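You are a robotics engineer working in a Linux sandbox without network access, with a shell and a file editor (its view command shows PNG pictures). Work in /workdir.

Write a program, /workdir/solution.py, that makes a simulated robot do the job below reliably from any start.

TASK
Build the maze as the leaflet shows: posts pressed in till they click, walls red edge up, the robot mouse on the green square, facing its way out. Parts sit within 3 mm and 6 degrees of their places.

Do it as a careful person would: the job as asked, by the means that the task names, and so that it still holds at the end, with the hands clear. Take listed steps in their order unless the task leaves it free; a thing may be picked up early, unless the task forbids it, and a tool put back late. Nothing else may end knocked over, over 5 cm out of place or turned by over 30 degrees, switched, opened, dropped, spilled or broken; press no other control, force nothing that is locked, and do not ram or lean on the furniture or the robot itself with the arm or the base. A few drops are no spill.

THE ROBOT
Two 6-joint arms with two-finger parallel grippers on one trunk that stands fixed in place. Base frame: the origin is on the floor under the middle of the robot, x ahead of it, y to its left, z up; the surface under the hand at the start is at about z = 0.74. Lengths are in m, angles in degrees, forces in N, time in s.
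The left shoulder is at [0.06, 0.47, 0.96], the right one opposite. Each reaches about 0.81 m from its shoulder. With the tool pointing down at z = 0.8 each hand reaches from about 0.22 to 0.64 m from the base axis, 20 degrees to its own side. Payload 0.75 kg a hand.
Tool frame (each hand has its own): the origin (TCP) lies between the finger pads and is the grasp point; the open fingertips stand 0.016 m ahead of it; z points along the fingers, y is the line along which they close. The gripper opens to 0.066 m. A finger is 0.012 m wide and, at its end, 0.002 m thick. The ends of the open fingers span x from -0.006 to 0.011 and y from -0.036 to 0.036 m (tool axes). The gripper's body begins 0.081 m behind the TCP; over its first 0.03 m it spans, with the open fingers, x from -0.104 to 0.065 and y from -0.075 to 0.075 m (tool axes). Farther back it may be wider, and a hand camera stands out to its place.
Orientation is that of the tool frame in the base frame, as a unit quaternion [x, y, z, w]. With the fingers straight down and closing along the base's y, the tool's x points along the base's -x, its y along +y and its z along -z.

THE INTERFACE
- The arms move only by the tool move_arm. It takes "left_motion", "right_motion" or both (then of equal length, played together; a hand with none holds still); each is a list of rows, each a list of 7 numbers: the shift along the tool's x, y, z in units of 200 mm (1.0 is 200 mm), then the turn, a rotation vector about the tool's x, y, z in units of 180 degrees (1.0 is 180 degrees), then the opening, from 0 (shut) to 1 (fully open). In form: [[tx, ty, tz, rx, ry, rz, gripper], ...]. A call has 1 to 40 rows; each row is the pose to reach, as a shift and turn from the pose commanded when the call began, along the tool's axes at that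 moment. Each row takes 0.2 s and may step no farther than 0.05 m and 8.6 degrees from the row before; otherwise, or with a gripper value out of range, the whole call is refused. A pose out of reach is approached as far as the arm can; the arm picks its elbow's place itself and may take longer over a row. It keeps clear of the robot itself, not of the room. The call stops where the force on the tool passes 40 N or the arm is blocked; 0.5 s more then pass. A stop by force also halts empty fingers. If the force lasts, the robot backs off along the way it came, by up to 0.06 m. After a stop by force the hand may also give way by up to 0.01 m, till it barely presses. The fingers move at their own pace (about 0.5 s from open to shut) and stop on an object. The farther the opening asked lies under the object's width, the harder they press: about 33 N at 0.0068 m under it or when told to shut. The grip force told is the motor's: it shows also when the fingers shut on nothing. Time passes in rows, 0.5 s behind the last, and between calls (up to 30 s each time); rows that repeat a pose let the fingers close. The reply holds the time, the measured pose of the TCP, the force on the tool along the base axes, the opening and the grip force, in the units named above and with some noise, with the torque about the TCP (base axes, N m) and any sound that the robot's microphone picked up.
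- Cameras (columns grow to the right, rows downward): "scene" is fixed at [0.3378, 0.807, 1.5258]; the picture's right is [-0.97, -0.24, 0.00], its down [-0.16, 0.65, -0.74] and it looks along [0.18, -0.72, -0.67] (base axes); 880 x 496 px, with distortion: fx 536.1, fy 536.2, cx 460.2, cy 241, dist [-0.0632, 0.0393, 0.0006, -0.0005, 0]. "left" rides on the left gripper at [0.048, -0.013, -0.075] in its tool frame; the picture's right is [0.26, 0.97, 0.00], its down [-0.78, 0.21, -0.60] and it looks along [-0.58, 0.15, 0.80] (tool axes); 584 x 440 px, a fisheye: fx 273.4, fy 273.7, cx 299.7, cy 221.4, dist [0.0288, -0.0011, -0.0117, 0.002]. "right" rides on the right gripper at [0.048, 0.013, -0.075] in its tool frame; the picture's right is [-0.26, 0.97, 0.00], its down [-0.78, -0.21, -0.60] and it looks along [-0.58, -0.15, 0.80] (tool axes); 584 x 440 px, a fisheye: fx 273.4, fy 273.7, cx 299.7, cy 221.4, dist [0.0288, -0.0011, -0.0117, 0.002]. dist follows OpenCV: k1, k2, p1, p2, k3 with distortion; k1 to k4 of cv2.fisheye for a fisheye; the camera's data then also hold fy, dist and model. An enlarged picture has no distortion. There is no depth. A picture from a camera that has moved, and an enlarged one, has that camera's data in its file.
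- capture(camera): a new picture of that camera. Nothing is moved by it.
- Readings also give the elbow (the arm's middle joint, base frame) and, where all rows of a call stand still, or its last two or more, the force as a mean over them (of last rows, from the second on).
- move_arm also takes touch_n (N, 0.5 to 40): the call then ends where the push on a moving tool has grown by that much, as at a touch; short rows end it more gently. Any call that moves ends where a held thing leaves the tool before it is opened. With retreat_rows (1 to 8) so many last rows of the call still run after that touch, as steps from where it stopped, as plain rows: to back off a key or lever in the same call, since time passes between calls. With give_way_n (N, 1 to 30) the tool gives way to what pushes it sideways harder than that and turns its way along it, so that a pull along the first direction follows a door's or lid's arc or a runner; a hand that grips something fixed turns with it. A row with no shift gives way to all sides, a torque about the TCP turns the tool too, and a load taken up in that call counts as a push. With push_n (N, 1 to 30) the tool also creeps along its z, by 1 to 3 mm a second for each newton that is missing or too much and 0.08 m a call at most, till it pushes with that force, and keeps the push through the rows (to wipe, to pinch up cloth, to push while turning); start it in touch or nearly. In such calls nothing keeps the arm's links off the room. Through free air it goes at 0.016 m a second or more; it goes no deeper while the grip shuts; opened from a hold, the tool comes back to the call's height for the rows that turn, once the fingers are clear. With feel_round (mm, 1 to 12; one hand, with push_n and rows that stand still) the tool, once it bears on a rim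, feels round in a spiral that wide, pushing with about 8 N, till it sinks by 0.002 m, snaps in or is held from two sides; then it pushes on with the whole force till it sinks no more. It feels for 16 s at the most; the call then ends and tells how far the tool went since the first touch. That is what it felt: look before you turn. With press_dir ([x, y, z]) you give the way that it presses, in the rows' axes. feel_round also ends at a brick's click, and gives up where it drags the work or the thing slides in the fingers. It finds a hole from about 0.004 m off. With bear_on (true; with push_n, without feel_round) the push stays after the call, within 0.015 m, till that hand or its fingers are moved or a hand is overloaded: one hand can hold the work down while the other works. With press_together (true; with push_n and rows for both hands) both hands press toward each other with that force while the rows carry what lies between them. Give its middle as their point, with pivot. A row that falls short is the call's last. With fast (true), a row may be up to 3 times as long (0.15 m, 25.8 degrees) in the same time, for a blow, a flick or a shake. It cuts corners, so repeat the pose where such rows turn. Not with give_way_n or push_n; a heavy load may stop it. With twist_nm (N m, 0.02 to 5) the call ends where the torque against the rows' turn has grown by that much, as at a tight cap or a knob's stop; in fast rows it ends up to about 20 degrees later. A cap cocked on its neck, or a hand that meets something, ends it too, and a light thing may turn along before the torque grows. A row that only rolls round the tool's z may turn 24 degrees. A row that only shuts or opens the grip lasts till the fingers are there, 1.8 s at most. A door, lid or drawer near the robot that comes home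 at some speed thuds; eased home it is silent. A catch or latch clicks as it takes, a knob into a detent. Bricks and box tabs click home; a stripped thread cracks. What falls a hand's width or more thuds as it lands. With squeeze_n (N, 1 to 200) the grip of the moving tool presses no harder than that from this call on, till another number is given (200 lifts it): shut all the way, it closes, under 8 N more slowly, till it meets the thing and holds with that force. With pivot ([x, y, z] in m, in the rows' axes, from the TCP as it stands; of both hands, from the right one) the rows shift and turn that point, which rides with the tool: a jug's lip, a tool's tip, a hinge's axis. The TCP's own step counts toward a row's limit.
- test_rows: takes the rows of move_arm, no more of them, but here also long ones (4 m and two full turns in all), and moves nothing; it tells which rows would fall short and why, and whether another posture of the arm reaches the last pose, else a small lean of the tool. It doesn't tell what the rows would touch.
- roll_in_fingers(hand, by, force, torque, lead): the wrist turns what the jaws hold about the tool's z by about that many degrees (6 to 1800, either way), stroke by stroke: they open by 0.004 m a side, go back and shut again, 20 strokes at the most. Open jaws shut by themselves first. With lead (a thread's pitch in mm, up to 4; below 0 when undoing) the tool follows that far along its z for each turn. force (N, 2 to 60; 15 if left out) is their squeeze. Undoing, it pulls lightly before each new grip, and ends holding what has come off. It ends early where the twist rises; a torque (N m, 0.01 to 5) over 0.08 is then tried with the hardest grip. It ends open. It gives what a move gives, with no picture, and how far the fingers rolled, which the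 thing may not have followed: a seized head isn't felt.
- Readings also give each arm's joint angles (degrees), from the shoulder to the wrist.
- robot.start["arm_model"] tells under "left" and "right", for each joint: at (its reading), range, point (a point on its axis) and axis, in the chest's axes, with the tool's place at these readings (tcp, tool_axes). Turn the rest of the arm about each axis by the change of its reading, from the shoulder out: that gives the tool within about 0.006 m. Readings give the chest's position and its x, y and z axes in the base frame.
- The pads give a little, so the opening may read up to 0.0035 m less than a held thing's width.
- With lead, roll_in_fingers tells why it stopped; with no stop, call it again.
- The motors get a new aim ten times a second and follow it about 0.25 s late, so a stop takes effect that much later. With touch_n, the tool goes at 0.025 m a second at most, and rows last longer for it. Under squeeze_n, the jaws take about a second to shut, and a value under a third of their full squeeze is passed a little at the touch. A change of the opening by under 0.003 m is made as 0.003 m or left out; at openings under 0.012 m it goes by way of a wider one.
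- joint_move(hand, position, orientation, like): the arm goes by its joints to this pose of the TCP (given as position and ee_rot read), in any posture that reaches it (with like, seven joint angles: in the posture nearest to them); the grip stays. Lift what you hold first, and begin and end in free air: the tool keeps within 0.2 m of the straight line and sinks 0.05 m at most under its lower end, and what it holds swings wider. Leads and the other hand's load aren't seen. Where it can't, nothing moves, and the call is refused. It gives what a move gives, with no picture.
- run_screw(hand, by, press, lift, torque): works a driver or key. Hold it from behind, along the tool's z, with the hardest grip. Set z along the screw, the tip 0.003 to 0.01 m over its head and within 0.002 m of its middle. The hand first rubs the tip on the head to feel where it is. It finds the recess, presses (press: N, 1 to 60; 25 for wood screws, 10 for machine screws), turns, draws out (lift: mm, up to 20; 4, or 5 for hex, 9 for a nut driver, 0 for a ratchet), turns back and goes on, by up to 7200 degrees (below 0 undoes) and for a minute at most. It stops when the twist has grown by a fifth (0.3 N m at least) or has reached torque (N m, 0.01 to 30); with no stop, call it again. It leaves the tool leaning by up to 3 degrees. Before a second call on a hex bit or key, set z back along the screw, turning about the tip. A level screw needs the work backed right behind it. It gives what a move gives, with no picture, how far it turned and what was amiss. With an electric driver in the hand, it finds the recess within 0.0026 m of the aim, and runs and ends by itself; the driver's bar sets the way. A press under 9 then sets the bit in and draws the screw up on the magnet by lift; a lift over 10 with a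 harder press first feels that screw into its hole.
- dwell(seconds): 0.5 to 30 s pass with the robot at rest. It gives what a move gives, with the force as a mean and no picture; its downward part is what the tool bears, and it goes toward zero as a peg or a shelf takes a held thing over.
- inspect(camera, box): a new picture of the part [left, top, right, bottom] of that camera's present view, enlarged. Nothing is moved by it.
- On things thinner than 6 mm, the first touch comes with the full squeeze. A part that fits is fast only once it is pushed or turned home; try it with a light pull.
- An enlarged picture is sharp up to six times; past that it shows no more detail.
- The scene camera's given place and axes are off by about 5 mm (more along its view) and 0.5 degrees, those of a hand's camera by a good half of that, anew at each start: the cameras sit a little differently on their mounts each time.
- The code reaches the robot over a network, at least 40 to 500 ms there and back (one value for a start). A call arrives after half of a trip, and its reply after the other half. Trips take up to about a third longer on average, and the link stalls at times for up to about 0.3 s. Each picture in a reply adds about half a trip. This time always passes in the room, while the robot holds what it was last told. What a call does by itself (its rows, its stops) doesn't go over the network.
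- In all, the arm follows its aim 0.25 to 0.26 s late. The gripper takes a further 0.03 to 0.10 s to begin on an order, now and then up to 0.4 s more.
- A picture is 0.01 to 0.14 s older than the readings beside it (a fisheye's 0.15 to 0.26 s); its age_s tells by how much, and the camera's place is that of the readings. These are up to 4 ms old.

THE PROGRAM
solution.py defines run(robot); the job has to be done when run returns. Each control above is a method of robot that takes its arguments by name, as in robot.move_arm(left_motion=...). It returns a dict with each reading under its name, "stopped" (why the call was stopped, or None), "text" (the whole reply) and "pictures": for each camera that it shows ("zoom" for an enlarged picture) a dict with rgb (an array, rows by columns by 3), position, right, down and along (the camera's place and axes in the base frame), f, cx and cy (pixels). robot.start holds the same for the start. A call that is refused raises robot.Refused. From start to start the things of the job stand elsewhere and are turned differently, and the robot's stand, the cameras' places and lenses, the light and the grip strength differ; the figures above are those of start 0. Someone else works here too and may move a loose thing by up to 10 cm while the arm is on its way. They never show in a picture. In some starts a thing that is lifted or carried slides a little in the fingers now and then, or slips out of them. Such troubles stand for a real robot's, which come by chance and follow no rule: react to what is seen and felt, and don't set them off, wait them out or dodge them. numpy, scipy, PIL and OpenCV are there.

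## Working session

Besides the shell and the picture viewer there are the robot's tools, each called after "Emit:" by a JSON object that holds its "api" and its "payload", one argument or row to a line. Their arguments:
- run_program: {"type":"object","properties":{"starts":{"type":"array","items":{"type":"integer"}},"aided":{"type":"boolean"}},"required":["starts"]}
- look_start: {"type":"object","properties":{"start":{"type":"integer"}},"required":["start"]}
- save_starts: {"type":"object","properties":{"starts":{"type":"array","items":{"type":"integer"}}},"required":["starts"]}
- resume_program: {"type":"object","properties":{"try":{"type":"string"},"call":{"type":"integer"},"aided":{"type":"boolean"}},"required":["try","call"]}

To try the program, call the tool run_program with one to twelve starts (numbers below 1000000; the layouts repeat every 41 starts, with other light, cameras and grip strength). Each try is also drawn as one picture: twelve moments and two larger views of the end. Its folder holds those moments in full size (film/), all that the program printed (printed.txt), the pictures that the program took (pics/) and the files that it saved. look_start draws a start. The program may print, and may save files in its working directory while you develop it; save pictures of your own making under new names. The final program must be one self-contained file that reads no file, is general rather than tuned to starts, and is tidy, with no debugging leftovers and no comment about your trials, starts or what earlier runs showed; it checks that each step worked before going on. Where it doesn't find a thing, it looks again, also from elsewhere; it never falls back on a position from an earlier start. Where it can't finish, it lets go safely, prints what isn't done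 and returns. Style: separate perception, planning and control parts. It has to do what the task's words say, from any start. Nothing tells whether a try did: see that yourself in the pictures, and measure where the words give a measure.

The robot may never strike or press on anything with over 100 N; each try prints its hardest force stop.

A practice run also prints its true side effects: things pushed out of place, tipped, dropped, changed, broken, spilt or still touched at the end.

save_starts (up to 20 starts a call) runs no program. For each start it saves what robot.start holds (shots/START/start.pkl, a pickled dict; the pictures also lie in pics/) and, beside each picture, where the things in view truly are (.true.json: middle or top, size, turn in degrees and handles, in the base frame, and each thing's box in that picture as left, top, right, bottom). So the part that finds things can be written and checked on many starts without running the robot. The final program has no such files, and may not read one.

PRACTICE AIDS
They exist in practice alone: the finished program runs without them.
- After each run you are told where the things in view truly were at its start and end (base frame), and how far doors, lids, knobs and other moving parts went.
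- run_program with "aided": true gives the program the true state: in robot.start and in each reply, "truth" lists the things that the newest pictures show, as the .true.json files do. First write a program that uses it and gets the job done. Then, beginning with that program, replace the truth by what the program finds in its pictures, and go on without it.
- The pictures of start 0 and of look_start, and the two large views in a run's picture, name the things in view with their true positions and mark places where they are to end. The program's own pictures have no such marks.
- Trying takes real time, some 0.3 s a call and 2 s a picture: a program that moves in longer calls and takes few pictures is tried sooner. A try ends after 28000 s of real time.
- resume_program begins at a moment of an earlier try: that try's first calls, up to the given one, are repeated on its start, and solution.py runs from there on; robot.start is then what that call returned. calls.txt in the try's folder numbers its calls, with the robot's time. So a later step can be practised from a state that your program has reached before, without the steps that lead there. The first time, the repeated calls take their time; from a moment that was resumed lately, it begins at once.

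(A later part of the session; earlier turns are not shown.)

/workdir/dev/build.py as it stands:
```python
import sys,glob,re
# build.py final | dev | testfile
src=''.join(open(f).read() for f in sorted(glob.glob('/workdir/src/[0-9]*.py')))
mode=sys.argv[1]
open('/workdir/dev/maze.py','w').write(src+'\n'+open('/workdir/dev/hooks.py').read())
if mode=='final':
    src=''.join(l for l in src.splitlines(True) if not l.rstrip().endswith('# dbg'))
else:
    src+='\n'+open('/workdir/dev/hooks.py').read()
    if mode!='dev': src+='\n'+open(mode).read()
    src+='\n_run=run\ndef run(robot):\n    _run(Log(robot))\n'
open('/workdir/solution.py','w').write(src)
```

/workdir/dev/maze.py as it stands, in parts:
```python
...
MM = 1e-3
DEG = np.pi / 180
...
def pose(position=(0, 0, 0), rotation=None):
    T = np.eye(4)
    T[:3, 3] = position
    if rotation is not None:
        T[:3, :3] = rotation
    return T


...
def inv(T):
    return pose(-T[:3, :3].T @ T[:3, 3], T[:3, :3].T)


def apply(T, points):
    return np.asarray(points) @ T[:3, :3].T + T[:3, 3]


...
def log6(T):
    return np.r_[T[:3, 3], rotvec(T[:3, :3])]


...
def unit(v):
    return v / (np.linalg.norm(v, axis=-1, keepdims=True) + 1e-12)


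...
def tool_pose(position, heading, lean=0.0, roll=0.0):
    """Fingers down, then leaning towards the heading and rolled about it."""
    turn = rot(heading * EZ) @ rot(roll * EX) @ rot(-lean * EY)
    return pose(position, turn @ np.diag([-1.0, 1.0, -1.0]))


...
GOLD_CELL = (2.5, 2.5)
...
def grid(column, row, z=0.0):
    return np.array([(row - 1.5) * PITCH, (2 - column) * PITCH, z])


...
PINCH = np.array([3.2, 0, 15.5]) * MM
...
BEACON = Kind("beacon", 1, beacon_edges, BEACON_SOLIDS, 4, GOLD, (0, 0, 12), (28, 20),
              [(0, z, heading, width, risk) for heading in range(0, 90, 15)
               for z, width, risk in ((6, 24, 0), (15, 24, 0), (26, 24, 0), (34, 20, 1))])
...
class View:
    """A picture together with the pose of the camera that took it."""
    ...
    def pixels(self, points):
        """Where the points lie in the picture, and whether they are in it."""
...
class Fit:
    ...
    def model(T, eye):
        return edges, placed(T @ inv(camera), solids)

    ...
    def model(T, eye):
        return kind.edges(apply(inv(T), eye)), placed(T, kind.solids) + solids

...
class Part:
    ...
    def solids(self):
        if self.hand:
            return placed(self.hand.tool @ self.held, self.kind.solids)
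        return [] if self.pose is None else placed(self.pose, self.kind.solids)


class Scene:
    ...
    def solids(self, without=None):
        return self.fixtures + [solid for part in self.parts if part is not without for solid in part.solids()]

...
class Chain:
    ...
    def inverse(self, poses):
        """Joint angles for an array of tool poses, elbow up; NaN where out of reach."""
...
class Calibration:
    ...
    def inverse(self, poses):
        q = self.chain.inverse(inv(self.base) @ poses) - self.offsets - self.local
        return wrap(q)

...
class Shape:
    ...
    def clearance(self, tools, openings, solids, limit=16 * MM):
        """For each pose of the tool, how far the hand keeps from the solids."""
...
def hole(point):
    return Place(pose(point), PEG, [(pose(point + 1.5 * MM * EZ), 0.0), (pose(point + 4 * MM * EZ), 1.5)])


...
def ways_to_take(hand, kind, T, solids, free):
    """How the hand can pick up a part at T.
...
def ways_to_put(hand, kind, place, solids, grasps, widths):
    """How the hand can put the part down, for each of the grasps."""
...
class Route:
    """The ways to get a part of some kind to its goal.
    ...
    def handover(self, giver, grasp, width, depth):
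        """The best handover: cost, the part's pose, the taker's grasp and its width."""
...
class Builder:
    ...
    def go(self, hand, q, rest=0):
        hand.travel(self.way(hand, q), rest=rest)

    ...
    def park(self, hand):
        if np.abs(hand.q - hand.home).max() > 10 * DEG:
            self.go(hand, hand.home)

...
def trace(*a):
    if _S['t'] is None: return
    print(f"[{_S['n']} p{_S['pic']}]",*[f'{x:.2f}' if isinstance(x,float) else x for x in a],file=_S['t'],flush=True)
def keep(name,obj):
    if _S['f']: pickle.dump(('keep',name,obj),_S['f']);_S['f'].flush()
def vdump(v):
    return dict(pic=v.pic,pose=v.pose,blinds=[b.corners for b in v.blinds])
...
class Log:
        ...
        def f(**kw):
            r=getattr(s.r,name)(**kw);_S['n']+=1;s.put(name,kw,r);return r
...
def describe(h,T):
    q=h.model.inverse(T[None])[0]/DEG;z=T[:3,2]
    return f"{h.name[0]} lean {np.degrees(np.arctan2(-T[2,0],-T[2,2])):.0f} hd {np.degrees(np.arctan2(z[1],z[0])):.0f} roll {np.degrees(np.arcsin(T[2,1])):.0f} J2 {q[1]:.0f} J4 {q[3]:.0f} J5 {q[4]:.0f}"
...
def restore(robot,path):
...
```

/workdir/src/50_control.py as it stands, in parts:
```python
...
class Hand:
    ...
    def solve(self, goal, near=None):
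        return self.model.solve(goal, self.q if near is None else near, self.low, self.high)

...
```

```bash
cd /workdir && ls runs/042_start0 && grep -E "==|CHECKPOINT|TEXT|clasp|twist|locate" runs/042_start0/trace.txt | cut -c1-230; tail -3 runs/042_start0/calls.txt; head -3 runs/042_start0/calls.txt
```

```text
calls.txt
film
film.png
log.pkl
pics
printed.txt
solution.py
state_343.pkl
state_367.pkl
state_396.pkl
state_410.pkl
state_439.pkl
state_450.pkl
state_476.pkl
state_488.pkl
state_512.pkl
state_526.pkl
state_554.pkl
state_571.pkl
state_585.pkl
state_600.pkl
state_610.pkl
state_632.pkl
state_652.pkl
state_663.pkl
state_680.pkl
state_693.pkl
state_737.pkl
state_750.pkl
state_771.pkl
trace.txt
[0 p0] == TAKE post [-54.39 276.95   0.  ] l lean 40 hd 45 roll 0 J2 40 J4 -51 J5 58 [ 0.  0. 30.] skew 0.00 cost 1.46
[3 p1] locate post 173 177 [-55.43 275.33   0.62] moved [-1.05 -1.62  0.62  0.26 -0.21  0.33] TRUE d [ 0.5 -0.3 -0.1] dyaw -0.0 tilt 0/0.3
[8 p1] clasp 18.40 19.80 [-6.72  4.58  3.17] [ 0.3  -0.2   0.02]
[12 p2] CHECKPOINT taken 343
[12 p2] == PUT post relay [-45.    0.    1.5] l lean 39 hd -45 roll 0 J2 51 J4 -0 J5 24 cost 7.81
[14 p3]  twist [-0.06  0.07  0.32]
[24 p4] locate post 166 179 [-45.6    0.67   1.97] moved [-0.6   0.67  1.97 -0.1  -0.16  0.33] TRUE d [ 0.6 -0.7 -0.5] dyaw -0.3 tilt 0/0.2
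[24 p4] == TAKE post [-45.   0.   0.] r lean 40 hd 90 roll 0 J2 59 J4 43 J5 50 [ 0.  0. 30.] skew 0.00 cost 0.85
[27 p5] locate post 173 177 [-45.44  -0.17   1.96] moved [-0.44 -0.17  1.96  0.25  0.04  0.45] TRUE d [ 0.4  0.2 -0.5] dyaw -0.4 tilt 0/0.3
[32 p5] clasp 13.10 14.00 [-12.12  -9.58   3.34] [ 0.15  0.27 -0.29]
[36 p6] CHECKPOINT taken 367
[36 p6] == PUT post goal [-45.  -90.    1.5] r lean 40 hd -2 roll -1 J2 46 J4 -52 J5 40 cost 0.17
[38 p7]  twist [ 0.09 -0.12  0.38]
[53 p8] locate post 148 178 [-46.31 -89.7    2.14] moved [-1.31  0.3   2.14  0.12  0.29 -0.57] TRUE d [ 1.2 -0.3 -0.6] dyaw 0.6 tilt 0/0.3
[63 p8] TEXT move_arm None ['heard: snap']
[65 p8] CHECKPOINT built 396
[65 p8] == TAKE post [ -4.23 327.3    0.  ] l lean 40 hd -89 roll 0 J2 47 J4 46 J5 66 [ 0.  0. 30.] skew 0.00 cost 0.37
[68 p9] locate post 162 178 [ -5.78 326.68  -0.06] moved [-1.55 -0.63 -0.06 -0.07 -0.06 -1.01] TRUE d [ 0.8 -1.7  0.6] dyaw 0.1 tilt 0/0.1
[75 p9] clasp 13.10 14.00 [-10.62  -0.51   3.39] [ 0.49 -0.09 -0.11]
[79 p10] CHECKPOINT taken 410
[79 p10] == PUT post goal [45.  90.   1.5] l lean 39 hd -0 roll -1 J2 60 J4 -37 J5 47 cost 1.07
[81 p11]  twist [-0.46 -0.69 -2.11]
[83 p12]  twist [-0.13  1.36  0.63]
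[97 p13] locate post 157 178 [44.25 90.19  1.85] moved [-0.75  0.19  1.85  0.02 -0.39 -2.66] TRUE d [ 0.9 -0.2 -0.4] dyaw -0.3 tilt 0/0.4
[106 p13] TEXT move_arm None ['heard: snap']
[108 p13] CHECKPOINT built 439
[108 p13] == TAKE post [-104.7   327.31    0.  ] l lean 30 hd 44 roll 0 J2 29 J4 -45 J5 47 [ 0.  0. 30.] skew 0.00 cost 1.37
[110 p14] locate post 175 177 [-105.93  324.77    0.5 ] moved [-1.23 -2.54  0.5   0.21 -0.1   0.59] TRUE d [1.  0.3 0. ] dyaw -0.1 tilt 0/0.2
[115 p14] clasp 18.40 19.80 [-3.93  2.69  3.06] [ 1.32 -0.76  0.42]
[119 p15] CHECKPOINT taken 450
[119 p15] == PUT post goal [-45.    0.    1.5] l lean 30 hd -45 roll -0 J2 55 J4 0 J5 42 cost 0.25
[121 p16]  twist [0.01 0.05 0.15]
[132 p17] locate post 167 178 [-45.7    0.52   2.26] moved [-0.7   0.52  2.26 -0.11 -0.07 -0.06] TRUE d [ 0.7 -0.5 -0.8] dyaw 0.1 tilt 0/0.1
[143 p17] TEXT move_arm None ['heard: snap']
[145 p17] CHECKPOINT built 476
[145 p17] == TAKE post [-54.74 327.83   0.  ] l lean 15 hd 0 roll 0 J2 30 J4 -9 J5 38 [ 0.  0. 30.] skew 0.00 cost 0.03
[148 p18] locate post 175 178 [-55.7  326.07   0.67] moved [-0.96 -1.76  0.67  0.16 -0.14  0.3 ] TRUE d [ 0.7 -1.  -0.2] dyaw -0.5 tilt 0/0.2
[153 p18] clasp 13.10 14.00 [-8.4   3.5   2.25] [ 0.84 -0.64 -0.1 ]
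[157 p19] CHECKPOINT taken 488
[157 p19] == PUT post goal [-45.   90.    1.5] l lean 14 hd -3 roll -1 J2 54 J4 -10 J5 64 cost 0.18
[159 p20]  twist [-0.14 -0.04  0.72]
[170 p21] locate post 174 180 [-45.7   90.03   2.34] moved [-0.7   0.03  2.34 -0.01 -0.19  2.13] TRUE d [ 0.8 -0.  -0.8] dyaw -0.1 tilt 0/0.2
[179 p21] TEXT move_arm None ['heard: snap']
[181 p21] CHECKPOINT built 512
[181 p21] == TAKE wall [ -22.24 -320.73  -12.  ] r lean 15 hd 69 roll 0 J2 38 J4 18 J5 46 [ 0.  0. 31.] skew 0.00 cost 0.05
[184 p22] locate wall 82 86 [ -22.94 -319.69  -12.38] moved [-0.7   1.04 -0.38  0.03 -0.06 -0.04] TRUE d [-0.  -0.3  0.4] dyaw -0.1 tilt 0/0.1
[192 p22] clasp 10.90 12.00 [-8.84 -2.4   2.51] [0.2  0.11 0.  ]
[195 p23] CHECKPOINT taken 526
[195 p23] == PUT wall relay [-210.    0.  -12.] r lean 15 hd 69 roll -1 J2 42 J4 5 J5 43 cost 8.09
[197 p24]  twist [ 0.32  0.16 -0.36]
[209 p25] locate wall 80 86 [-209.91    2.51  -12.71] moved [ 0.09  2.51 -0.71  0.05 -0.17  0.25] TRUE d [-0.  -0.5  0.7] dyaw -0.2 tilt 0/0.2
[209 p25] == TAKE wall [-210.    0.  -12.] l lean 40 hd -105 roll 0 J2 43 J4 58 J5 46 [-16.   0.  31.] skew 0.00 cost 0.56
[212 p26] locate wall 74 86 [-210.74    0.91  -12.41] moved [-0.74  0.91 -0.41 -0.11  0.04  0.27] TRUE d [0.7 1.1 0.4] dyaw -0.3 tilt 0/0.1
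[220 p26] clasp 10.90 12.00 [-7.34  6.06  4.08] [ 0.29 -0.52 -0.14]
[223 p27] CHECKPOINT taken 554
[223 p27] == PUT wall goal [ 45. 135.  20.] l lean 39 hd -91 roll -1 J2 64 J4 40 J5 72 cost 2.77
[225 p28]  twist [-0.48 -0.29 -0.03]
[240 p29] locate wall 59 62 [ 46.71 133.74   0.04] moved [ 1.71 -1.26  0.04  0.22  0.18  0.1 ] TRUE d [-1.8  1.3 -0. ] dyaw -0.1 tilt 0/0.3
[240 p29] CHECKPOINT built 571
[240 p29] == TAKE wall [  50.82 -316.11  -12.  ] r lean 40 hd 81 roll 0 J2 52 J4 47 J5 60 [-16.   0.  31.] skew 0.00 cost 0.59
[243 p30] locate wall 84 86 [  50.52 -314.9   -12.62] moved [-0.3   1.21 -0.62  0.09 -0.08  0.  ] TRUE d [-0.5 -1.1  0.6] dyaw 0.2 tilt 0/0.1
[251 p30] clasp 10.90 12.00 [-7.63 -0.56  2.77] [ 0.19  0.09 -0.12]
[254 p31] CHECKPOINT taken 585
[254 p31] == PUT wall goal [-45.  45.  20.] r lean 40 hd 88 roll -1 J2 60 J4 39 J5 51 cost 1.87
[256 p32]  twist [-0.1   0.14 -0.29]
[269 p33] locate wall 68 71 [-44.71  44.83  -0.02] moved [ 0.29 -0.17 -0.02 -0.19  0.02  0.22] TRUE d [-0.3  0.1  0. ] dyaw -0.2 tilt 0/0.2
[269 p33] CHECKPOINT built 600
[269 p33] == TAKE wall [ -87.8  -284.03  -12.  ] r lean 15 hd 98 roll 0 J2 33 J4 20 J5 48 [ 0.  0. 31.] skew 0.00 cost 0.16
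[271 p34] locate wall 84 89 [ -87.81 -283.55  -12.24] moved [-0.02  0.48 -0.24 -0.07 -0.09  0.  ] TRUE d [-0.2 -0.5  0.2] dyaw 0.4 tilt 0/0.1
[276 p34] clasp 10.90 12.00 [-6.79 -1.34  2.65] [ 0.4   1.09 -0.27]
[279 p35] CHECKPOINT taken 610
[279 p35] == PUT wall relay [-210.    0.  -12.] r lean 15 hd 88 roll -1 J2 44 J4 11 J5 46 cost 5.03
[281 p36]  twist [ 0.25  0.22 -0.4 ]
[290 p37] locate wall 77 86 [-209.84    0.8   -12.54] moved [ 0.16  0.8  -0.54 -0.06  0.   -0.11] TRUE d [-0.2  0.2  0.5] dyaw 0.1 tilt 0/0.1
[290 p37] == TAKE wall [-210.    0.  -12.] l lean 15 hd -90 roll 0 J2 45 J4 12 J5 52 [ 0.  0. 31.] skew 0.00 cost 0.01
[293 p38] locate wall 83 86 [-210.89    0.61  -12.61] moved [-0.89  0.61 -0.61  0.03  0.16 -0.05] TRUE d [0.8 0.4 0.6] dyaw 0.1 tilt 0/0.2
[298 p38] clasp 10.90 12.00 [-7.45  9.36  2.02] [ 0.29 -0.18 -0.19]
[301 p39] CHECKPOINT taken 632
[301 p39] == PUT wall goal [-90.  90.   0.] l lean 15 hd -4 roll -1 J2 46 J4 -12 J5 56 cost 0.01
[303 p40] == PUT wall goal [-90.  90.   0.] l lean 15 hd 1 roll 0 J2 46 J4 -13 J5 59 cost 0.01
[305 p41]  twist [-0.3  -0.09  0.07]
[321 p42] locate wall 56 61 [-89.88  89.36  -0.56] moved [ 0.12 -0.64 -0.56 -0.16  0.24 -0.26] TRUE d [-0.2 -0.4  0.6] dyaw 0.3 tilt 0/0.3
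[321 p42] CHECKPOINT built 652
[321 p42] == TAKE wall [-164.54 -228.54  -12.  ] r lean 50 hd -70 roll 0 J2 51 J4 -37 J5 87 [-31.   0.  31.] skew 0.00 cost 1.99
[324 p43] locate wall 83 86 [-164.54 -229.3   -12.33] moved [ 0.   -0.76 -0.33  0.02  0.02  0.05] TRUE d [-0.5  0.3  0.3] dyaw 0.2 tilt 0/0.0
[329 p43] clasp 10.90 12.00 [-4.51 -6.16  3.68] [ 0.83  0.61 -0.1 ]
[332 p44] CHECKPOINT taken 663
[332 p44] == PUT wall goal [90.    1.04 31.09] r lean 50 hd 9 roll 10 J2 66 J4 -47 J5 43 cost 7.43
[334 p45]  twist [-0.67 -3.12 -0.98]
[336 p46]  twist [0.06 0.19 0.26]
[349 p47] locate wall 48 51 [89.61 -0.22 -0.13] moved [-0.39 -0.22 -0.13 -0.01  0.22  0.28] TRUE d [0.3 0.2 0.1] dyaw -0.3 tilt 0/0.2
[349 p47] CHECKPOINT built 680
[349 p47] == TAKE wall [-215.73 -259.68  -12.  ] r lean 40 hd 91 roll 0 J2 23 J4 72 J5 42 [-16.   0.  31.] skew 0.00 cost 1.21
[351 p48] locate wall 74 86 [-216.09 -259.29  -12.52] moved [-0.36  0.39 -0.52  0.07 -0.09  0.11] TRUE d [ 0.1 -0.7  0.5] dyaw -0.2 tilt 0/0.1
[359 p48] clasp 10.90 12.00 [-4.04 -2.05  0.94] [ 0.09  0.1  -0.13]
[362 p49] CHECKPOINT taken 693
[362 p49] == PUT wall goal [ 45.73 -45.    31.04] r lean 40 hd 81 roll -7 J2 62 J4 39 J5 56 cost 4.39
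[364 p50]  twist [-0.04  0.03 -0.01]
[377 p51]  twist [ 0.19 -0.09 -0.15]
[390 p52]  twist [ 0.3  -0.36 -0.08]
[406 p53] locate wall 50 52 [ 44.68 -44.24  -0.57] moved [-0.32  0.76 -0.57 -0.1   0.   -0.02] TRUE d [-0.7 -0.8  0.6] dyaw 0.0 tilt 0/0.1
[406 p53] CHECKPOINT built 737
[406 p53] == TAKE wall [ 145.04 -334.    -12.  ] r lean 35 hd 61 roll -10 J2 64 J4 36 J5 57 [ 0.  0. 31.] skew 10.00 cost 3.05
[408 p54] locate wall 87 88 [ 144.57 -332.67  -12.24] moved [-0.48  1.33 -0.24  0.11 -0.13  0.14] TRUE d [-0.5 -1.3  0.2] dyaw 0.4 tilt 0/0.2
[416 p54] clasp 10.90 12.00 [-7.52 -0.6   2.55] [0.21 0.62 0.02]
[419 p55] CHECKPOINT taken 750
[419 p55] == PUT wall goal [  0. -90.   0.] r lean 34 hd 2 roll 1 J2 51 J4 -36 J5 41 cost 0.18
[421 p56]  twist [-0.14  0.01 -0.2 ]
[440 p57] locate wall 68 70 [  0.52 -89.3   -0.19] moved [ 0.52  0.7  -0.19  0.09  0.13  0.08] TRUE d [-0.6  0.3  0.2] dyaw -0.1 tilt 0/0.2
[440 p57] CHECKPOINT built 771
769 832.9 s move_arm
770 834.5 s move_arm
771 834.5 s inspect
1 1.6 s joint_move
2 3.2 s joint_move
3 6.7 s move_arm
```

View /workdir/runs/042_start0/film.png

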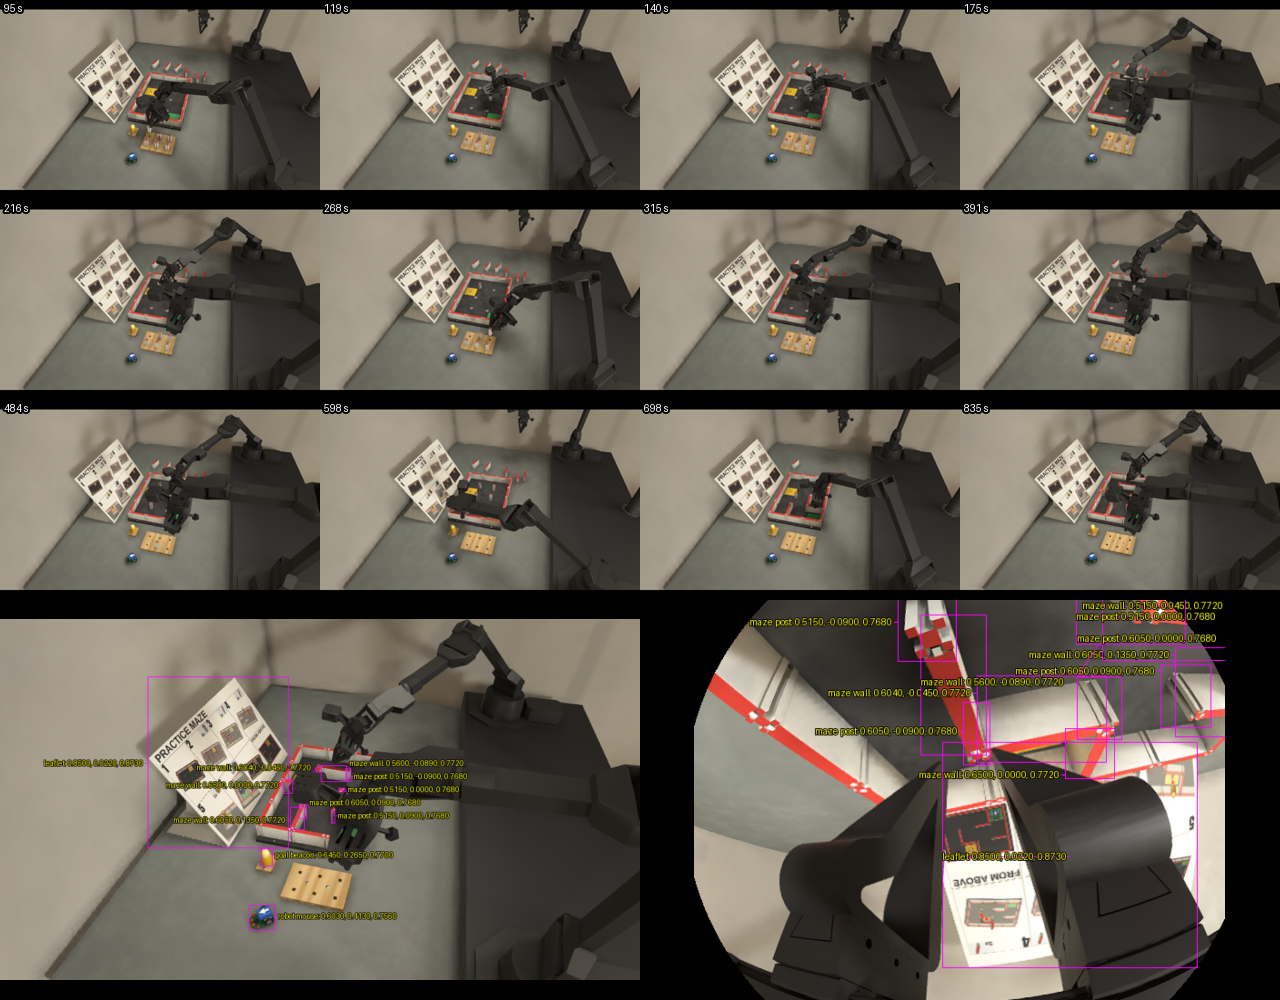

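```bash
cd /workdir && cat dev/p1.py dev/p2.py dev/lay.py; cat dev/show.sh; cat dev/ov.py
```

```text
exec(open('/workdir/dev/lay.py').read().split("if __name__")[0])
import time
def setup(s,err=((0,0,0),(0,0,0))):
    class Rb: start=pickle.load(open(f'/workdir/shots/{s}/start.pkl','rb'))
    hs=[Hand(Rb,n) for n in('left','right')];hs[0].other,hs[1].other=hs[1],hs[0]
    for h,e in zip(hs,err): h.model.restart(pose(-np.array([.56,0,.752])-np.array(e)*MM))
    parts=[]
    for t in truth_of(s):
        p=W(0,t['centre']);y=t['yaw']*DEG
        if t['name']=='maze wall': parts.append([WALL,upright((*p[:2],TABLE),y)])
        if t['name']=='maze post': parts.append([POST,upright((*p[:2],0))])
        if t['name']=='goal beacon': parts.append([BEACON,upright((*p[:2],0))])
        if t['name']=='robot mouse': parts.append([MOUSE,upright((*p[:2],TABLE),y+90*DEG)@pose((-.0015,0,0))])
    fixed=RIM_SOLIDS+[box((-600,600),(-700,700),(-100,-12)),box((-150,150),(-205,205),(-12,0)),box((-900,-345),(-700,700),(-12,105)),Solid(np.array([(x+.45*z,y,z) for x in(.18,.3) for y in(-.19,.19) for z in(-.012,.26)]))]
    fixed+=[box((-28,28),(-28,28),(-12,0)).at(T) for k,T in parts if k.pegged]
    return hs,parts,fixed
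def desc(h,T):
    q=h.model.inverse(T[None])[0]/DEG;z=T[:3,2]
    return f"{h.name[0]} lean {np.degrees(np.arctan2(-T[2,0],-T[2,2])):.0f} hd {np.degrees(np.arctan2(z[1],z[0])):.0f} roll {np.degrees(np.arcsin(T[2,1])):.0f} J2 {q[1]:.0f} J4 {q[3]:.0f} J5 {q[4]:.0f}"
MEET=meeting_poses([(-0.16,0,0.1)])
def job(s,err=((0,0,0),(0,0,0)),verbose=True):
    hs,parts,fixed=setup(s,err);done=[];worst=0
    goals=[(POST,hole(grid(*p))) for p in POST_HOLES]+[(WALL,slots(wall_place(*l))) for l in WALL_LINES]+[(BEACON,hole(grid(*GOLD_CELL))),(MOUSE,Place(pose(grid(*GREEN_CELL))))]
    for n,(kind,goal) in enumerate(goals):
        t0=time.time()
        sol=lambda wo:fixed+[x for p in parts+done if p is not wo for x in placed(p[1],p[0].solids)]
        relays=[hole(grid(*p)) for p in POST_HOLES[n+1:]] if kind is POST else [] if kind is BEACON else [Place(upright((-.21,y,TABLE),a*DEG)) for y in(0,) for a in range(0,360//len(kind.twins),15)]
        r=Route(hs,kind,goal,relays,MEET,sol(None));t1=time.time()
        cand=[p for p in parts if p[0] is kind];line=''
        for it in range(4):
            ch=[(h,ways_to_take(h,kind,p[1],sol(p),not kind.pegged)) for p in cand for h in hs]
            try: i,k=r.pick(ch)
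            except Trouble as e: line+=' FAIL '+str(e);part=cand[0];worst=99;break
            h,o=ch[i];part=cand[i//2];g=kind.grasps[k];w=kind.widths[k]
            line+=f" | take {np.round(part[1][:2,3]/MM)} pin {np.round(apply(g,PINCH)[[0,2]]/MM)} {desc(h,o.tools[k])} skew {np.linalg.norm(gap6(o.tools[k],o.parts[k]@g)[3:])/DEG:.0f} c{o.costs[k]:.1f}";worst=max(worst,o.costs[k])
            r.solids=sol(part)
            c,pl,T,op=r.put(h,g,w)
            if not np.isfinite(c):
                c,T,g2,w=r.handover(h,g,w,1);line+=f" | HAND c{c:.1f} {desc(h,T@g)} {desc(h.other,T@g2)} pin {np.round(apply(g2,PINCH)[[0,2]]/MM)}";h=h.other;g=g2;c,pl,T,op=r.put(h,g,w)
            c-=r.onward[r.places.index(pl)];worst=max(worst,c)
            line+=f" | put{'' if pl is goal else ' relay'} {desc(h,T@g)} z {T[2,3]/MM:.0f} c{c:.1f}"
            part[1]=pl.pose;cand=[part]
            if pl is goal: break
        parts[:]=[p for p in parts if p is not part];done.append([kind,goal.pose])
        if kind.pegged:
            try: h,T=way_to_press(hs,apply(goal.pose,[0,0,2*kind.middle[2]+PEG]),sol(None));line+=' | press '+desc(h,T)
            except Trouble: line+=' NOPRESS'
        if verbose is True or kind in verbose: print(s,kind.name,n,f'{t1-t0:.1f}+{time.time()-t1:.1f}s',line,flush=True)
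    return worst
if __name__=='__main__':
    job(0,((9,-3,-2),(-1.5,0,0)))
exec(open('/workdir/dev/p1.py').read().split("if __name__")[0].replace("open('/workdir/dev/lay.py').read().split(\"","")) if 0 else None
import runpy;G=runpy.run_path('/workdir/dev/p1.py');globals().update({k:v for k,v in G.items() if not k.startswith('__')})
hs,parts,fixed=setup(0,((9,-3,-2),(-1.5,0,0)))
sol=fixed+[x for p in POST_HOLES for x in placed(pose(grid(*p)),POST.solids)]+[x for l in WALL_LINES for x in placed(wall_place(*l),WALL.solids)]
r=Route(hs,BEACON,hole(grid(*GOLD_CELL)),[],MEET,sol)
k=BEACON
def show(h,c):
    for i in np.argsort(c)[:min(8,np.isfinite(c).sum())]: print('  ',np.round(apply(k.grasps[i],PINCH)/MM),desc(h,k.grasps[i]),round(c[i],1))
for h in hs: print(h.name,np.isfinite(r.values[h]).sum());show(h,r.values[h])
o=ways_to_take(hs[0],k,pose((.085,.265,0)),sol,False);print(np.isfinite(o.costs).sum());show(hs[0],o.costs)
low=np.array([apply(g,PINCH)[2]<.01 for g in k.grasps]);show(hs[0],np.where(low,o.costs,np.inf))
for i in np.argsort(r.values[hs[1]])[:8]:
    c,pl,T,op=r.put(hs[1],k.grasps[i],k.widths[i]);print(np.round(apply(k.grasps[i],PINCH)/MM),desc(hs[1],T@k.grasps[i]),T[2,3],c)
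t0=time.time();n,i=r.pick([(hs[0],o)]);print(time.time()-t0,apply(k.grasps[i],PINCH)/MM,desc(hs[0],o.tools[i]))
c,T,g,w=r.handover(hs[0],k.grasps[i],k.widths[i],1);print(c,apply(g,PINCH)/MM,T[:3,2],desc(hs[0],T@k.grasps[i]),desc(hs[1],T@g))
exec(open('/workdir/dev/ov.py').read())
import json
def truth_of(s):
    out=[]
    for c in('scene','left','right'):
        d=json.load(open(f'/workdir/shots/{s}/pics/000_{c}.true.json'))
        for t in (d if isinstance(d,list) else d['things']):
            if not any(o['name']==t['name'] and np.allclose(o['centre'],t['centre'],atol=.003) for o in out): out.append(t)
    return out
if __name__=='__main__':
  for s in range(20):
    T=truth_of(s)
    print(s,' '.join(f"({t['centre'][0]*1000:.0f},{t['centre'][1]*1000:.0f},{t['yaw']:.0f})" for t in sorted(T,key=lambda t:(t['name'],t['centre'][0])) if t['name'] in('maze wall','robot mouse','leaflet')),[t['size'] for t in T if t['name']=='leaflet'])
  class Rb: pass
  L,R,_=unstash('cal0',Rb())
  for h in(L,R): print(h.chain.low/DEG,h.chain.high/DEG,h.low/DEG,h.high/DEG,h.q/DEG)
#!/bin/bash
# show.sh RUNNUMBER NPICS [COLS SIZE]
d=$(ls -d /workdir/runs/$1_* | head -1)
cut -c1-260 $d/trace.txt | tail -${LINES_MAX:-70}
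if [ "$2" -gt 0 ]; then python3 /workdir/dev/sheet.py $d ${3:-3} ${4:-500} $(ls $d/pics/*.png | xargs -n1 basename | cut -d_ -f1 | sort -n | tail -$2); fi
import sys;sys.path.insert(0,'/workdir/dev')
from maze import *
import glob
def rundir(n): return sorted(glob.glob(f'/workdir/runs/{int(n):03d}_*'))[0]
def views_of(d,hands):
    "all hand views with calibrated pose"
    lg=loadlog(d);pf=picfiles(d);out=[];last=None
    n=sum(1 for x in lg if x[0] in('capture','inspect'));off=len(pf)-1-n;k=0
    for name,kw,r in lg:
        if name in('capture','inspect'):
            k+=1;v=loadview(d,k+off);v.cam=kw['camera'];v.last=last
            if v.cam in hands:
                h=hands[v.cam];q=np.radians(last[f'{v.cam}_joint angles'])[JOINTS]
                q=h.chain.angles(v.told@inv(h.model.told_mount),q,0.03*DEG);v.pose=h.model.camera(q);v.tool=h.model.tool(q);v.q=q
            out.append(v)
        elif name!='keep' and 'left_position' in r: last=r
    return out
def poly(im,v,pts,col=(0,255,0),closed=True):
    uv=v.pixels(np.array(pts))[0];cv2.polylines(im,[np.round(uv*8).astype(np.int32)],closed,col,1,cv2.LINE_AA,3)
def img(v,g=0.7): return np.clip(255*(v.image/255)**g,0,255).astype(np.uint8)[:,:,::-1].copy()
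def dots(im,v,pts,col=(0,255,0)):
    for u in v.pixels(np.array(pts))[0]: cv2.circle(im,tuple(int(x) for x in np.round(u*8)),8,col,-1,cv2.LINE_AA,3)
def save(ims,cols=3):
    H=max(i.shape[0] for i in ims);Wd=max(i.shape[1] for i in ims);ims=[np.pad(i,((0,H-i.shape[0]),(0,Wd-i.shape[1]),(0,0))) for i in ims]
    while len(ims)%cols: ims.append(ims[0]*0)
    cv2.imwrite('/workdir/pics/sheet.png',np.vstack([np.hstack(ims[j:j+cols]) for j in range(0,len(ims),cols)]))
exec(open('/workdir/dev/util.py').read())
def crop(im,c,r,k): c=np.round(c).astype(int);p=np.pad(im,((r,r),(r,r),(0,0)));return cv2.resize(p[c[1]:c[1]+2*r,c[0]:c[0]+2*r],None,fx=k,fy=k,interpolation=cv2.INTER_CUBIC)
def overlay(v,T,E,S,centre,r=110,k=4,reach=3,g=0.7):
    c=np.round(v.pixels(np.array([centre]))[0][0]);im=crop(img(v,g),c,r,k);e=moved(T,E)
    vis=~hidden(e[:,:3],v.pose[:3,3],placed(T,S)+v.blinds);idx,pl,nr,n=find_edges(v,e,placed(T,S),reach)
    f=lambda u:tuple(int(x) for x in np.round(((u-c+r+0.5)*k-0.5)*8))
    for u in v.pixels(e[vis,:3])[0]: cv2.circle(im,f(u),12,(0,255,0),-1,cv2.LINE_AA,3)
    for u in pl: cv2.circle(im,f(u),10,(255,0,255),-1,cv2.LINE_AA,3)
    return im
```

```bash
cd /workdir && python3 dev/build.py dev && cat > dev/p3.py <<'E'
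from maze import *
b=restore(None,'/workdir/runs/042_start0/state_771.pkl')
L,R=b.hands
part=[p for p in b.scene.parts if p.kind is BEACON][0]
print(part.pose)
goal=hole(grid(*GOLD_CELL));solids=b.scene.solids(part)
o=ways_to_put(R,BEACON,goal,solids,BEACON.grasps,BEACON.widths)
for k in np.argsort(o.costs)[:np.isfinite(o.costs).sum()]:
    print('put',describe(R,o.tools[k]),apply(BEACON.grasps[k],PINCH)/MM,o.costs[k],R.shape.clearance(o.tools[k][None],o.openings[k],solids)/MM)
print(log6(inv(R.model.base)), R.model.offsets/DEG)
# reach map
for z in (20,26,30,34,38):
  for hd in range(0,100,15):
    s=''
    for lean in range(20,70,5):
        T=tool_pose(grid(*GOLD_CELL,(z+1.5)*MM),hd*DEG,lean*DEG)@pose(-PINCH)
        q=R.model.inverse(T[None])[0]/DEG;c=R.shape.clearance(T[None],34*MM,solids)[0]/MM
        s+=f' {q[1]:3.0f}/{q[4]:3.0f}/{c:4.1f}'
    print(z,hd,s)
E
cd dev && python3 p3.py
```

```text
[[ 1.    0.05  0.    0.09]
 [-0.05  1.    0.    0.27]
 [ 0.    0.    1.    0.  ]
 [ 0.    0.    0.    1.  ]]
put r lean 40 hd 30 roll 0 J2 67 J4 -8 J5 37 [ 0.  0. 34.] 3.7916992149749422 [3.68]
put r lean 40 hd 45 roll 0 J2 67 J4 12 J5 38 [ 0.  0. 34.] 3.9445521198211426 [3.68]
put r lean 45 hd 15 roll 0 J2 67 J4 -31 J5 37 [ 0.  0. 34.] 4.560252650995471 [3.03]
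put r lean 45 hd 45 roll 0 J2 63 J4 18 J5 28 [ 0.  0. 34.] 5.332838815873381 [3.7]
put r lean 45 hd 30 roll 0 J2 63 J4 -12 J5 26 [ 0.  0. 34.] 5.478412265752526 [3.7]
put r lean 50 hd 15 roll 0 J2 64 J4 -43 J5 30 [ 0.  0. 34.] 6.575441762931366 [2.55]
put r lean -40 hd 45 roll 0 J2 66 J4 12 J5 36 [ 0.  0. 34.] 11.088601390059116 [3.61]
[0.56 0.   0.75 0.   0.   0.  ] [-0.    0.01  0.3   0.12  0.06  0.67]
20 0  nan/160/ 6.9 nan/155/ 4.5 nan/150/ 2.5 nan/145/ 0.7 nan/140/-2.5 nan/135/-6.3  78/ 50/-7.7  75/ 45/-7.6  74/ 43/-9.7  74/ 43/-9.7
20 15  nan/160/ 3.7 nan/155/ 1.9 nan/150/ 0.3 nan/145/-1.9  74/ 46/-5.1  69/ 36/-6.7  66/ 29/-6.7  65/ 25/-7.3  65/ 24/-8.1  65/ 26/-8.2
20 30  nan/160/ 2.8 nan/155/ 0.4 nan/150/-2.2 nan/145/-4.9  68/ 36/-6.3  65/ 25/-7.1  63/ 16/-8.3  62/  8/-9.7  62/  7/-9.7  62/ 13/-10.1
20 45  nan/160/ 1.1 nan/155/ 0.1 nan/150/-2.2 nan/145/-4.9  69/ 37/-7.4  65/ 26/-7.0  63/ 18/-6.5  62/ 12/-7.3  62/ 11/-7.9  63/ 16/-9.8
20 60  nan/160/ 1.4 nan/155/ 0.4 nan/150/-2.2 nan/145/-4.8  78/ 51/-5.4  70/ 39/-5.9  68/ 33/-6.8  67/ 29/-6.9  66/ 28/-7.8  67/ 29/-7.7
20 75  nan/160/ 2.8 nan/155/ 0.6 nan/150/ 0.2 nan/145/-1.9 nan/140/-3.8 nan/135/-5.6 nan/130/-4.6  80/ 51/-6.8  78/ 48/-7.0  78/ 47/-6.5
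20 90  nan/160/ 6.9 nan/155/ 5.0 nan/150/ 3.9 nan/145/ 2.9 nan/140/ 0.8 nan/135/-1.3 nan/130/-3.5 nan/125/-7.6 nan/120/-9.7 nan/115/-9.7
26 0  nan/160/ 8.8 nan/155/ 7.0 nan/150/ 6.1 nan/145/ 4.1 nan/140/ 0.9 nan/135/-1.9  77/ 50/-4.2  74/ 45/-7.0  73/ 43/-7.8  73/ 43/-9.7
26 15  nan/160/ 8.0 nan/155/ 6.4 nan/150/ 3.8 nan/145/ 1.1  73/ 47/-1.7  68/ 36/-3.2  66/ 29/-5.9  64/ 25/-7.2  64/ 24/-7.8  65/ 25/-8.2
26 30  nan/160/ 4.7 nan/155/ 2.6 nan/150/ 0.9 nan/145/-0.1  68/ 36/-1.7  64/ 25/-4.6  62/ 16/-7.3  61/  8/-9.7  61/  7/-9.7  62/ 13/-10.1
26 45  nan/160/ 4.7 nan/155/ 2.6 nan/150/ 0.4 nan/145/-1.7  68/ 38/-2.4  65/ 27/-4.6  63/ 18/-6.5  62/ 12/-6.2  61/ 11/-7.6  62/ 15/-7.8
26 60  nan/160/ 4.7 nan/155/ 2.6 nan/150/ 0.4 nan/145/-0.6  77/ 52/-1.7  70/ 40/-4.6  67/ 33/-6.2  66/ 29/-6.4  66/ 28/-7.8  66/ 29/-7.6
26 75  nan/160/ 4.7 nan/155/ 3.7 nan/150/ 3.4 nan/145/ 1.1 nan/140/-0.5 nan/135/-2.5 nan/130/-4.3  79/ 51/-4.4  77/ 48/-5.9  77/ 47/-6.5
26 90  nan/160/ 8.8 nan/155/ 7.0 nan/150/ 6.1 nan/145/ 5.0 nan/140/ 3.5 nan/135/ 1.8 nan/130/-0.8 nan/125/-3.4 nan/120/-7.8 nan/115/-9.7
30 0  nan/160/ 9.1 nan/155/ 9.1 nan/150/ 7.8 nan/145/ 5.7 nan/140/ 4.5 nan/135/ 1.5  76/ 50/-1.9  73/ 45/-4.2  72/ 43/-6.6  72/ 43/-9.7
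30 15  nan/160/ 8.7 nan/155/ 6.6 nan/150/ 5.2 nan/145/ 4.1  73/ 47/ 2.3  67/ 36/-0.6  65/ 29/-3.6  64/ 25/-5.5  64/ 24/-7.5  64/ 25/-8.2
30 30  nan/160/ 7.7 nan/155/ 6.6 nan/150/ 4.4 nan/145/ 2.1  67/ 37/-0.3  64/ 26/-1.5  62/ 16/-5.8  61/  9/-8.3  60/  7/-9.7  61/ 13/-10.1
30 45  nan/160/ 5.3 nan/155/ 4.4 nan/150/ 3.7 nan/145/ 2.1  68/ 38/-0.3  64/ 27/-2.8  62/ 18/-3.6  61/ 12/-6.2  61/ 11/-6.1  61/ 15/-7.4
30 60  nan/160/ 5.0 nan/155/ 4.5 nan/150/ 4.0 nan/145/ 2.1  76/ 52/-0.3  69/ 40/-1.4  67/ 33/-3.6  65/ 29/-6.4  65/ 28/-6.5  65/ 29/-7.6
30 75  nan/160/ 7.1 nan/155/ 6.6 nan/150/ 4.4 nan/145/ 3.1 nan/140/ 2.3 nan/135/-0.6 nan/130/-1.9  78/ 51/-4.4  76/ 48/-4.5  76/ 47/-5.6
30 90  nan/160/ 9.1 nan/155/ 9.1 nan/150/ 7.8 nan/145/ 7.0 nan/140/ 5.0 nan/135/ 3.7 nan/130/ 1.5 nan/125/-1.6 nan/120/-5.3 nan/115/-9.7
34 0  nan/160/10.0 nan/155/10.0 nan/150/ 9.1 nan/145/ 9.1 nan/140/ 6.3 nan/135/ 3.5  76/ 50/ 2.1  73/ 45/-1.5  72/ 43/-4.3  72/ 43/-7.1
34 15  nan/160/10.0 nan/155/10.0 nan/150/ 8.4 nan/145/ 6.1  72/ 47/ 3.7  67/ 37/ 2.5  65/ 30/ 0.4  63/ 25/-2.7  63/ 24/-5.0  64/ 25/-7.4
34 30  nan/160/ 8.6 nan/155/ 6.9 nan/150/ 5.8 nan/145/ 5.1  67/ 37/ 3.7  63/ 26/ 1.2  61/ 17/-1.8  60/  9/-6.3  60/  7/-9.7  60/ 13/-10.1
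34 45  nan/160/ 8.6 nan/155/ 6.9 nan/150/ 5.0 nan/145/ 3.2  67/ 38/ 2.7  64/ 28/ 1.2  62/ 19/-1.3  61/ 12/-3.4  60/ 11/-5.8  61/ 15/-7.4
34 60  nan/160/ 8.6 nan/155/ 6.9 nan/150/ 5.0 nan/145/ 3.6  76/ 52/ 3.2  69/ 40/ 1.2  66/ 33/-1.3  65/ 29/-2.7  64/ 28/-5.8  65/ 29/-7.1
34 75  nan/160/ 8.6 nan/155/ 6.9 nan/150/ 6.5 nan/145/ 6.1 nan/140/ 3.7 nan/135/ 2.6 nan/130/ 0.4  78/ 51/-1.5  75/ 48/-4.5  75/ 47/-4.5
34 90  nan/160/10.0 nan/155/10.0 nan/150/ 9.1 nan/145/ 9.1 nan/140/ 7.0 nan/135/ 5.5 nan/130/ 3.8 nan/125/ 1.0 nan/120/-2.2 nan/115/-7.1
38 0  nan/160/10.0 nan/155/10.0 nan/150/10.0 nan/145/10.0 nan/140/ 9.1 nan/135/ 7.4  75/ 51/ 4.4  72/ 45/ 2.4  71/ 43/-1.0  71/ 43/-4.3
38 15  nan/160/10.0 nan/155/10.0 nan/150/10.0 nan/145/ 9.3  72/ 47/ 7.7  67/ 37/ 5.2  64/ 30/ 2.7  63/ 25/ 1.3  63/ 24/-1.8  63/ 25/-4.6
38 30  nan/160/10.0 nan/155/10.0 nan/150/ 9.0 nan/145/ 7.1  66/ 37/ 5.1  63/ 26/ 4.1  61/ 17/ 2.2  60/  9/-6.3  59/  7/-9.7  60/ 12/-10.1
38 45  nan/160/ 9.4 nan/155/ 8.8 nan/150/ 8.4 nan/145/ 7.1  67/ 39/ 5.1  63/ 28/ 3.0  61/ 19/ 2.1  60/ 12/ 0.1  60/ 11/-3.8  60/ 15/-5.5
38 60  nan/160/ 8.7 nan/155/ 8.3 nan/150/ 8.0 nan/145/ 7.1  75/ 52/ 5.1  68/ 41/ 3.0  66/ 34/ 2.7  64/ 30/ 0.1  64/ 28/-1.8  64/ 29/-4.8
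38 75  nan/160/10.0 nan/155/ 9.8 nan/150/ 9.0 nan/145/ 7.1 nan/140/ 6.1 nan/135/ 5.2 nan/130/ 2.7  77/ 51/ 1.3  75/ 48/-1.0  75/ 48/-4.5
38 90  nan/160/10.0 nan/155/10.0 nan/150/10.0 nan/145/10.0 nan/140/ 9.1 nan/135/ 7.4 nan/130/ 6.1 nan/125/ 3.8 nan/120/-2.2 nan/115/-3.4
```

```bash
cd /workdir && cat > dev/p3.py <<'E'
from maze import *
import time
b=restore(None,'/workdir/runs/042_start0/state_771.pkl')
L,R=b.hands
part=[p for p in b.scene.parts if p.kind is BEACON][0]
goal=hole(grid(*GOLD_CELL));solids=b.scene.solids(part)
r=Route(b.hands,BEACON,goal,[],b.meetings,solids)
o=ways_to_take(L,BEACON,part.pose,solids,False)
print(np.isfinite(o.costs).sum())
t0=time.time();n=0
for k in np.argsort(o.costs)[:np.isfinite(o.costs).sum()]:
    if apply(BEACON.grasps[k],PINCH)[2]>0.016: continue
    c,T,g,w=r.handover(L,BEACON.grasps[k],BEACON.widths[k],1)
    n+=1
    if np.isfinite(c) or n<20: print(describe(L,o.tools[k]),apply(BEACON.grasps[k],PINCH)/MM,round(o.costs[k],1),round(c,1),'' if T is None else (describe(L,T@BEACON.grasps[k]),describe(R,T@g),T[:3,2]))
print(time.time()-t0,n)
E
cd dev && python3 p3.py
```

```text
336
l lean 25 hd -18 roll 0 J2 53 J4 -1 J5 42 [ 0.  0. 15.] 0.1 inf 
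l lean 35 hd 12 roll 0 J2 52 J4 -36 J5 39 [ 0.  0. 15.] 0.1 inf 
l lean 35 hd -48 roll 0 J2 52 J4 36 J5 38 [ 0.  0. 15.] 0.1 inf 
l lean 30 hd -3 roll 0 J2 51 J4 -17 J5 36 [ 0.  0. 15.] 0.1 inf 
l lean 25 hd -33 roll 0 J2 53 J4 10 J5 44 [ 0.  0. 15.] 0.1 inf 
l lean 25 hd -3 roll 0 J2 53 J4 -12 J5 45 [ 0.  0. 15.] 0.1 inf 
l lean 30 hd -48 roll 0 J2 53 J4 26 J5 44 [ 0.  0. 15.] 0.1 inf 
l lean 30 hd -33 roll 0 J2 51 J4 16 J5 36 [ 0.  0. 15.] 0.1 inf 
l lean 30 hd 12 roll 0 J2 54 J4 -27 J5 45 [ 0.  0. 15.] 0.1 inf 
l lean 40 hd 12 roll 0 J2 51 J4 -49 J5 36 [ 0.  0. 15.] 0.3 inf 
l lean 25 hd -48 roll 0 J2 56 J4 18 J5 50 [ 0.  0. 15.] 0.3 inf 
l lean 40 hd -48 roll 0 J2 51 J4 48 J5 34 [ 0.  0. 15.] 0.3 inf 
l lean 25 hd 12 roll 0 J2 56 J4 -19 J5 51 [ 0.  0. 15.] 0.4 inf 
l lean 20 hd -18 roll 0 J2 56 J4 -1 J5 52 [ 0.  0. 15.] 0.4 inf 
l lean 30 hd -18 roll 0 J2 50 J4 -1 J5 33 [ 0.  0. 15.] 0.4 inf 
l lean 20 hd -33 roll 0 J2 57 J4 7 J5 54 [ 0.  0. 15.] 0.4 inf 
l lean 20 hd -3 roll 0 J2 57 J4 -8 J5 54 [ 0.  0. 15.] 0.5 inf 
l lean 40 hd -63 roll 0 J2 56 J4 47 J5 49 [ 0.  0. 15.] 0.5 inf 
l lean 35 hd -63 roll 0 J2 56 J4 38 J5 51 [ 0.  0. 15.] 0.5 inf 
0.36185359954833984 138
```

```bash
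cd /workdir && ls runs/042_start0/film | head -20; python3 - <<'E'
import cv2,glob,numpy as np
fs=sorted(glob.glob('/workdir/runs/042_start0/film/*'))
print([ (f.split('/')[-1],cv2.imread(f).shape) for f in fs if f.endswith('png') or f.endswith('jpg')])
E
```

```text
00_95s.png
01_119s.png
02_140s.png
03_175s.png
04_216s.png
05_268s.png
06_315s.png
07_391s.png
08_484s.png
09_598s.png
10_698s.png
11_835s.png
[('00_95s.png', (400, 640, 3)), ('01_119s.png', (400, 640, 3)), ('02_140s.png', (400, 640, 3)), ('03_175s.png', (400, 640, 3)), ('04_216s.png', (400, 640, 3)), ('05_268s.png', (400, 640, 3)), ('06_315s.png', (400, 640, 3)), ('07_391s.png', (400, 640, 3)), ('08_484s.png', (400, 640, 3)), ('09_598s.png', (400, 640, 3)), ('10_698s.png', (400, 640, 3)), ('11_835s.png', (400, 640, 3))]
```

```bash
cd /workdir && cat > dev/e13.py <<'E'
def run(robot):
    b=restore(robot,'/workdir/runs/042_start0/state_771.pkl')
    L,R=b.hands
    b.park(R)
    sv=View(robot.capture(camera='scene')['pictures']['scene'])
    cam=pose(-np.array([.56,0,.752]))@sv.told
    P=np.array([0.0,0.33,0.16])
    d=unit(P+[-.08,0,.05]-cam[:3,3])
    for mode in (0,1):
        z=unit(np.array([1,0,-0.3])-d*(d@[1,0,-0.3]))
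        if mode==0: y=-d;x=np.cross(y,z)
        else: x=d;y=np.cross(z,x)
        T=pose(P,np.array([x,y,z]).T)
        q,g=L.solve(T,L.home)
        trace(q/DEG,g)
        L.opening=0.036
        b.go(L,q,rest=3)
        sv.pose=cam
        c=sv.pixels(apply(L.tool,np.array([[-0.01,0,-0.08]])))[0][0]
        v=View(robot.inspect(camera='scene',box=[int(c[0]-110),int(c[1]-90),int(c[0]+110),int(c[1]+90)])['pictures']['zoom'])
        v.pose=pose(-np.array([.56,0,.752]))@v.told
        keep('shape',(vdump(v),L.tool,L.width))
E
python3 dev/build.py dev/e13.py
```

```text
(no output)
```

Emit:
{"api": "resume_program", "payload": {
  "try": "042_start0",
  "call": 771,
  "aided": true
}}

```text
start 0: the program ran to its end; ended at 844 s after 6 calls; force stops 0; side effects: none; picture: runs/043_start0/film.png
truly, at the start (base frame, m): maze wall middle [0.344, -0.26, 0.76], turned -89.0 degrees; maze wall middle [0.395, -0.229, 0.76], turned -70.0 degrees; maze wall middle [0.472, -0.284, 0.76], turned -82.0 degrees; maze wall middle [0.537, -0.32, 0.76], turned -111.0 degrees; maze wall middle [0.61, -0.316, 0.76], turned -99.0 degrees; maze wall middle [0.704, -0.334, 0.76], turned -105.0 degrees; goal beacon middle [0.645, 0.265, 0.77], turned 90.0 degrees; robot mouse middle [0.603, 0.413, 0.756], turned -50.0 degrees; maze post middle [0.455, 0.325, 0.768], turned -90.0 degrees; maze post middle [0.505, 0.325, 0.768], turned -90.0 degrees; maze post middle [0.555, 0.325, 0.768], turned -90.0 degrees; maze post middle [0.455, 0.275, 0.768], turned -90.0 degrees; maze post middle [0.505, 0.275, 0.768], turned -90.0 degrees; maze post middle [0.555, 0.275, 0.768], turned -90.0 degrees
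truly, at the end (base frame, m): maze wall middle [0.605, -0.045, 0.772], turned -90.0 degrees; maze wall middle [0.65, 0.0, 0.772], turned 0.0 degrees; maze wall middle [0.47, 0.09, 0.772], turned 0.0 degrees; maze wall middle [0.606, 0.137, 0.805], turned -90.0 degrees; maze wall middle [0.515, 0.045, 0.772], turned -90.0 degrees; maze wall middle [0.56, -0.09, 0.772], turned -180.0 degrees; goal beacon middle [0.645, 0.265, 0.77], turned 90.0 degrees; robot mouse middle [0.603, 0.413, 0.756], turned -50.0 degrees; maze post middle [0.515, 0.0, 0.768], turned 180.0 degrees; maze post middle [0.515, 0.09, 0.768], turned -91.0 degrees; maze post middle [0.605, 0.09, 0.768], turned -2.0 degrees; maze post middle [0.605, 0.0, 0.768], turned 179.0 degrees; maze post middle [0.515, -0.09, 0.768], turned 87.0 degrees; maze post middle [0.605, -0.09, 0.768], turned 90.0 degrees; leaflet middle [0.85, 0.022, 0.873], turned -93.0 degrees
```

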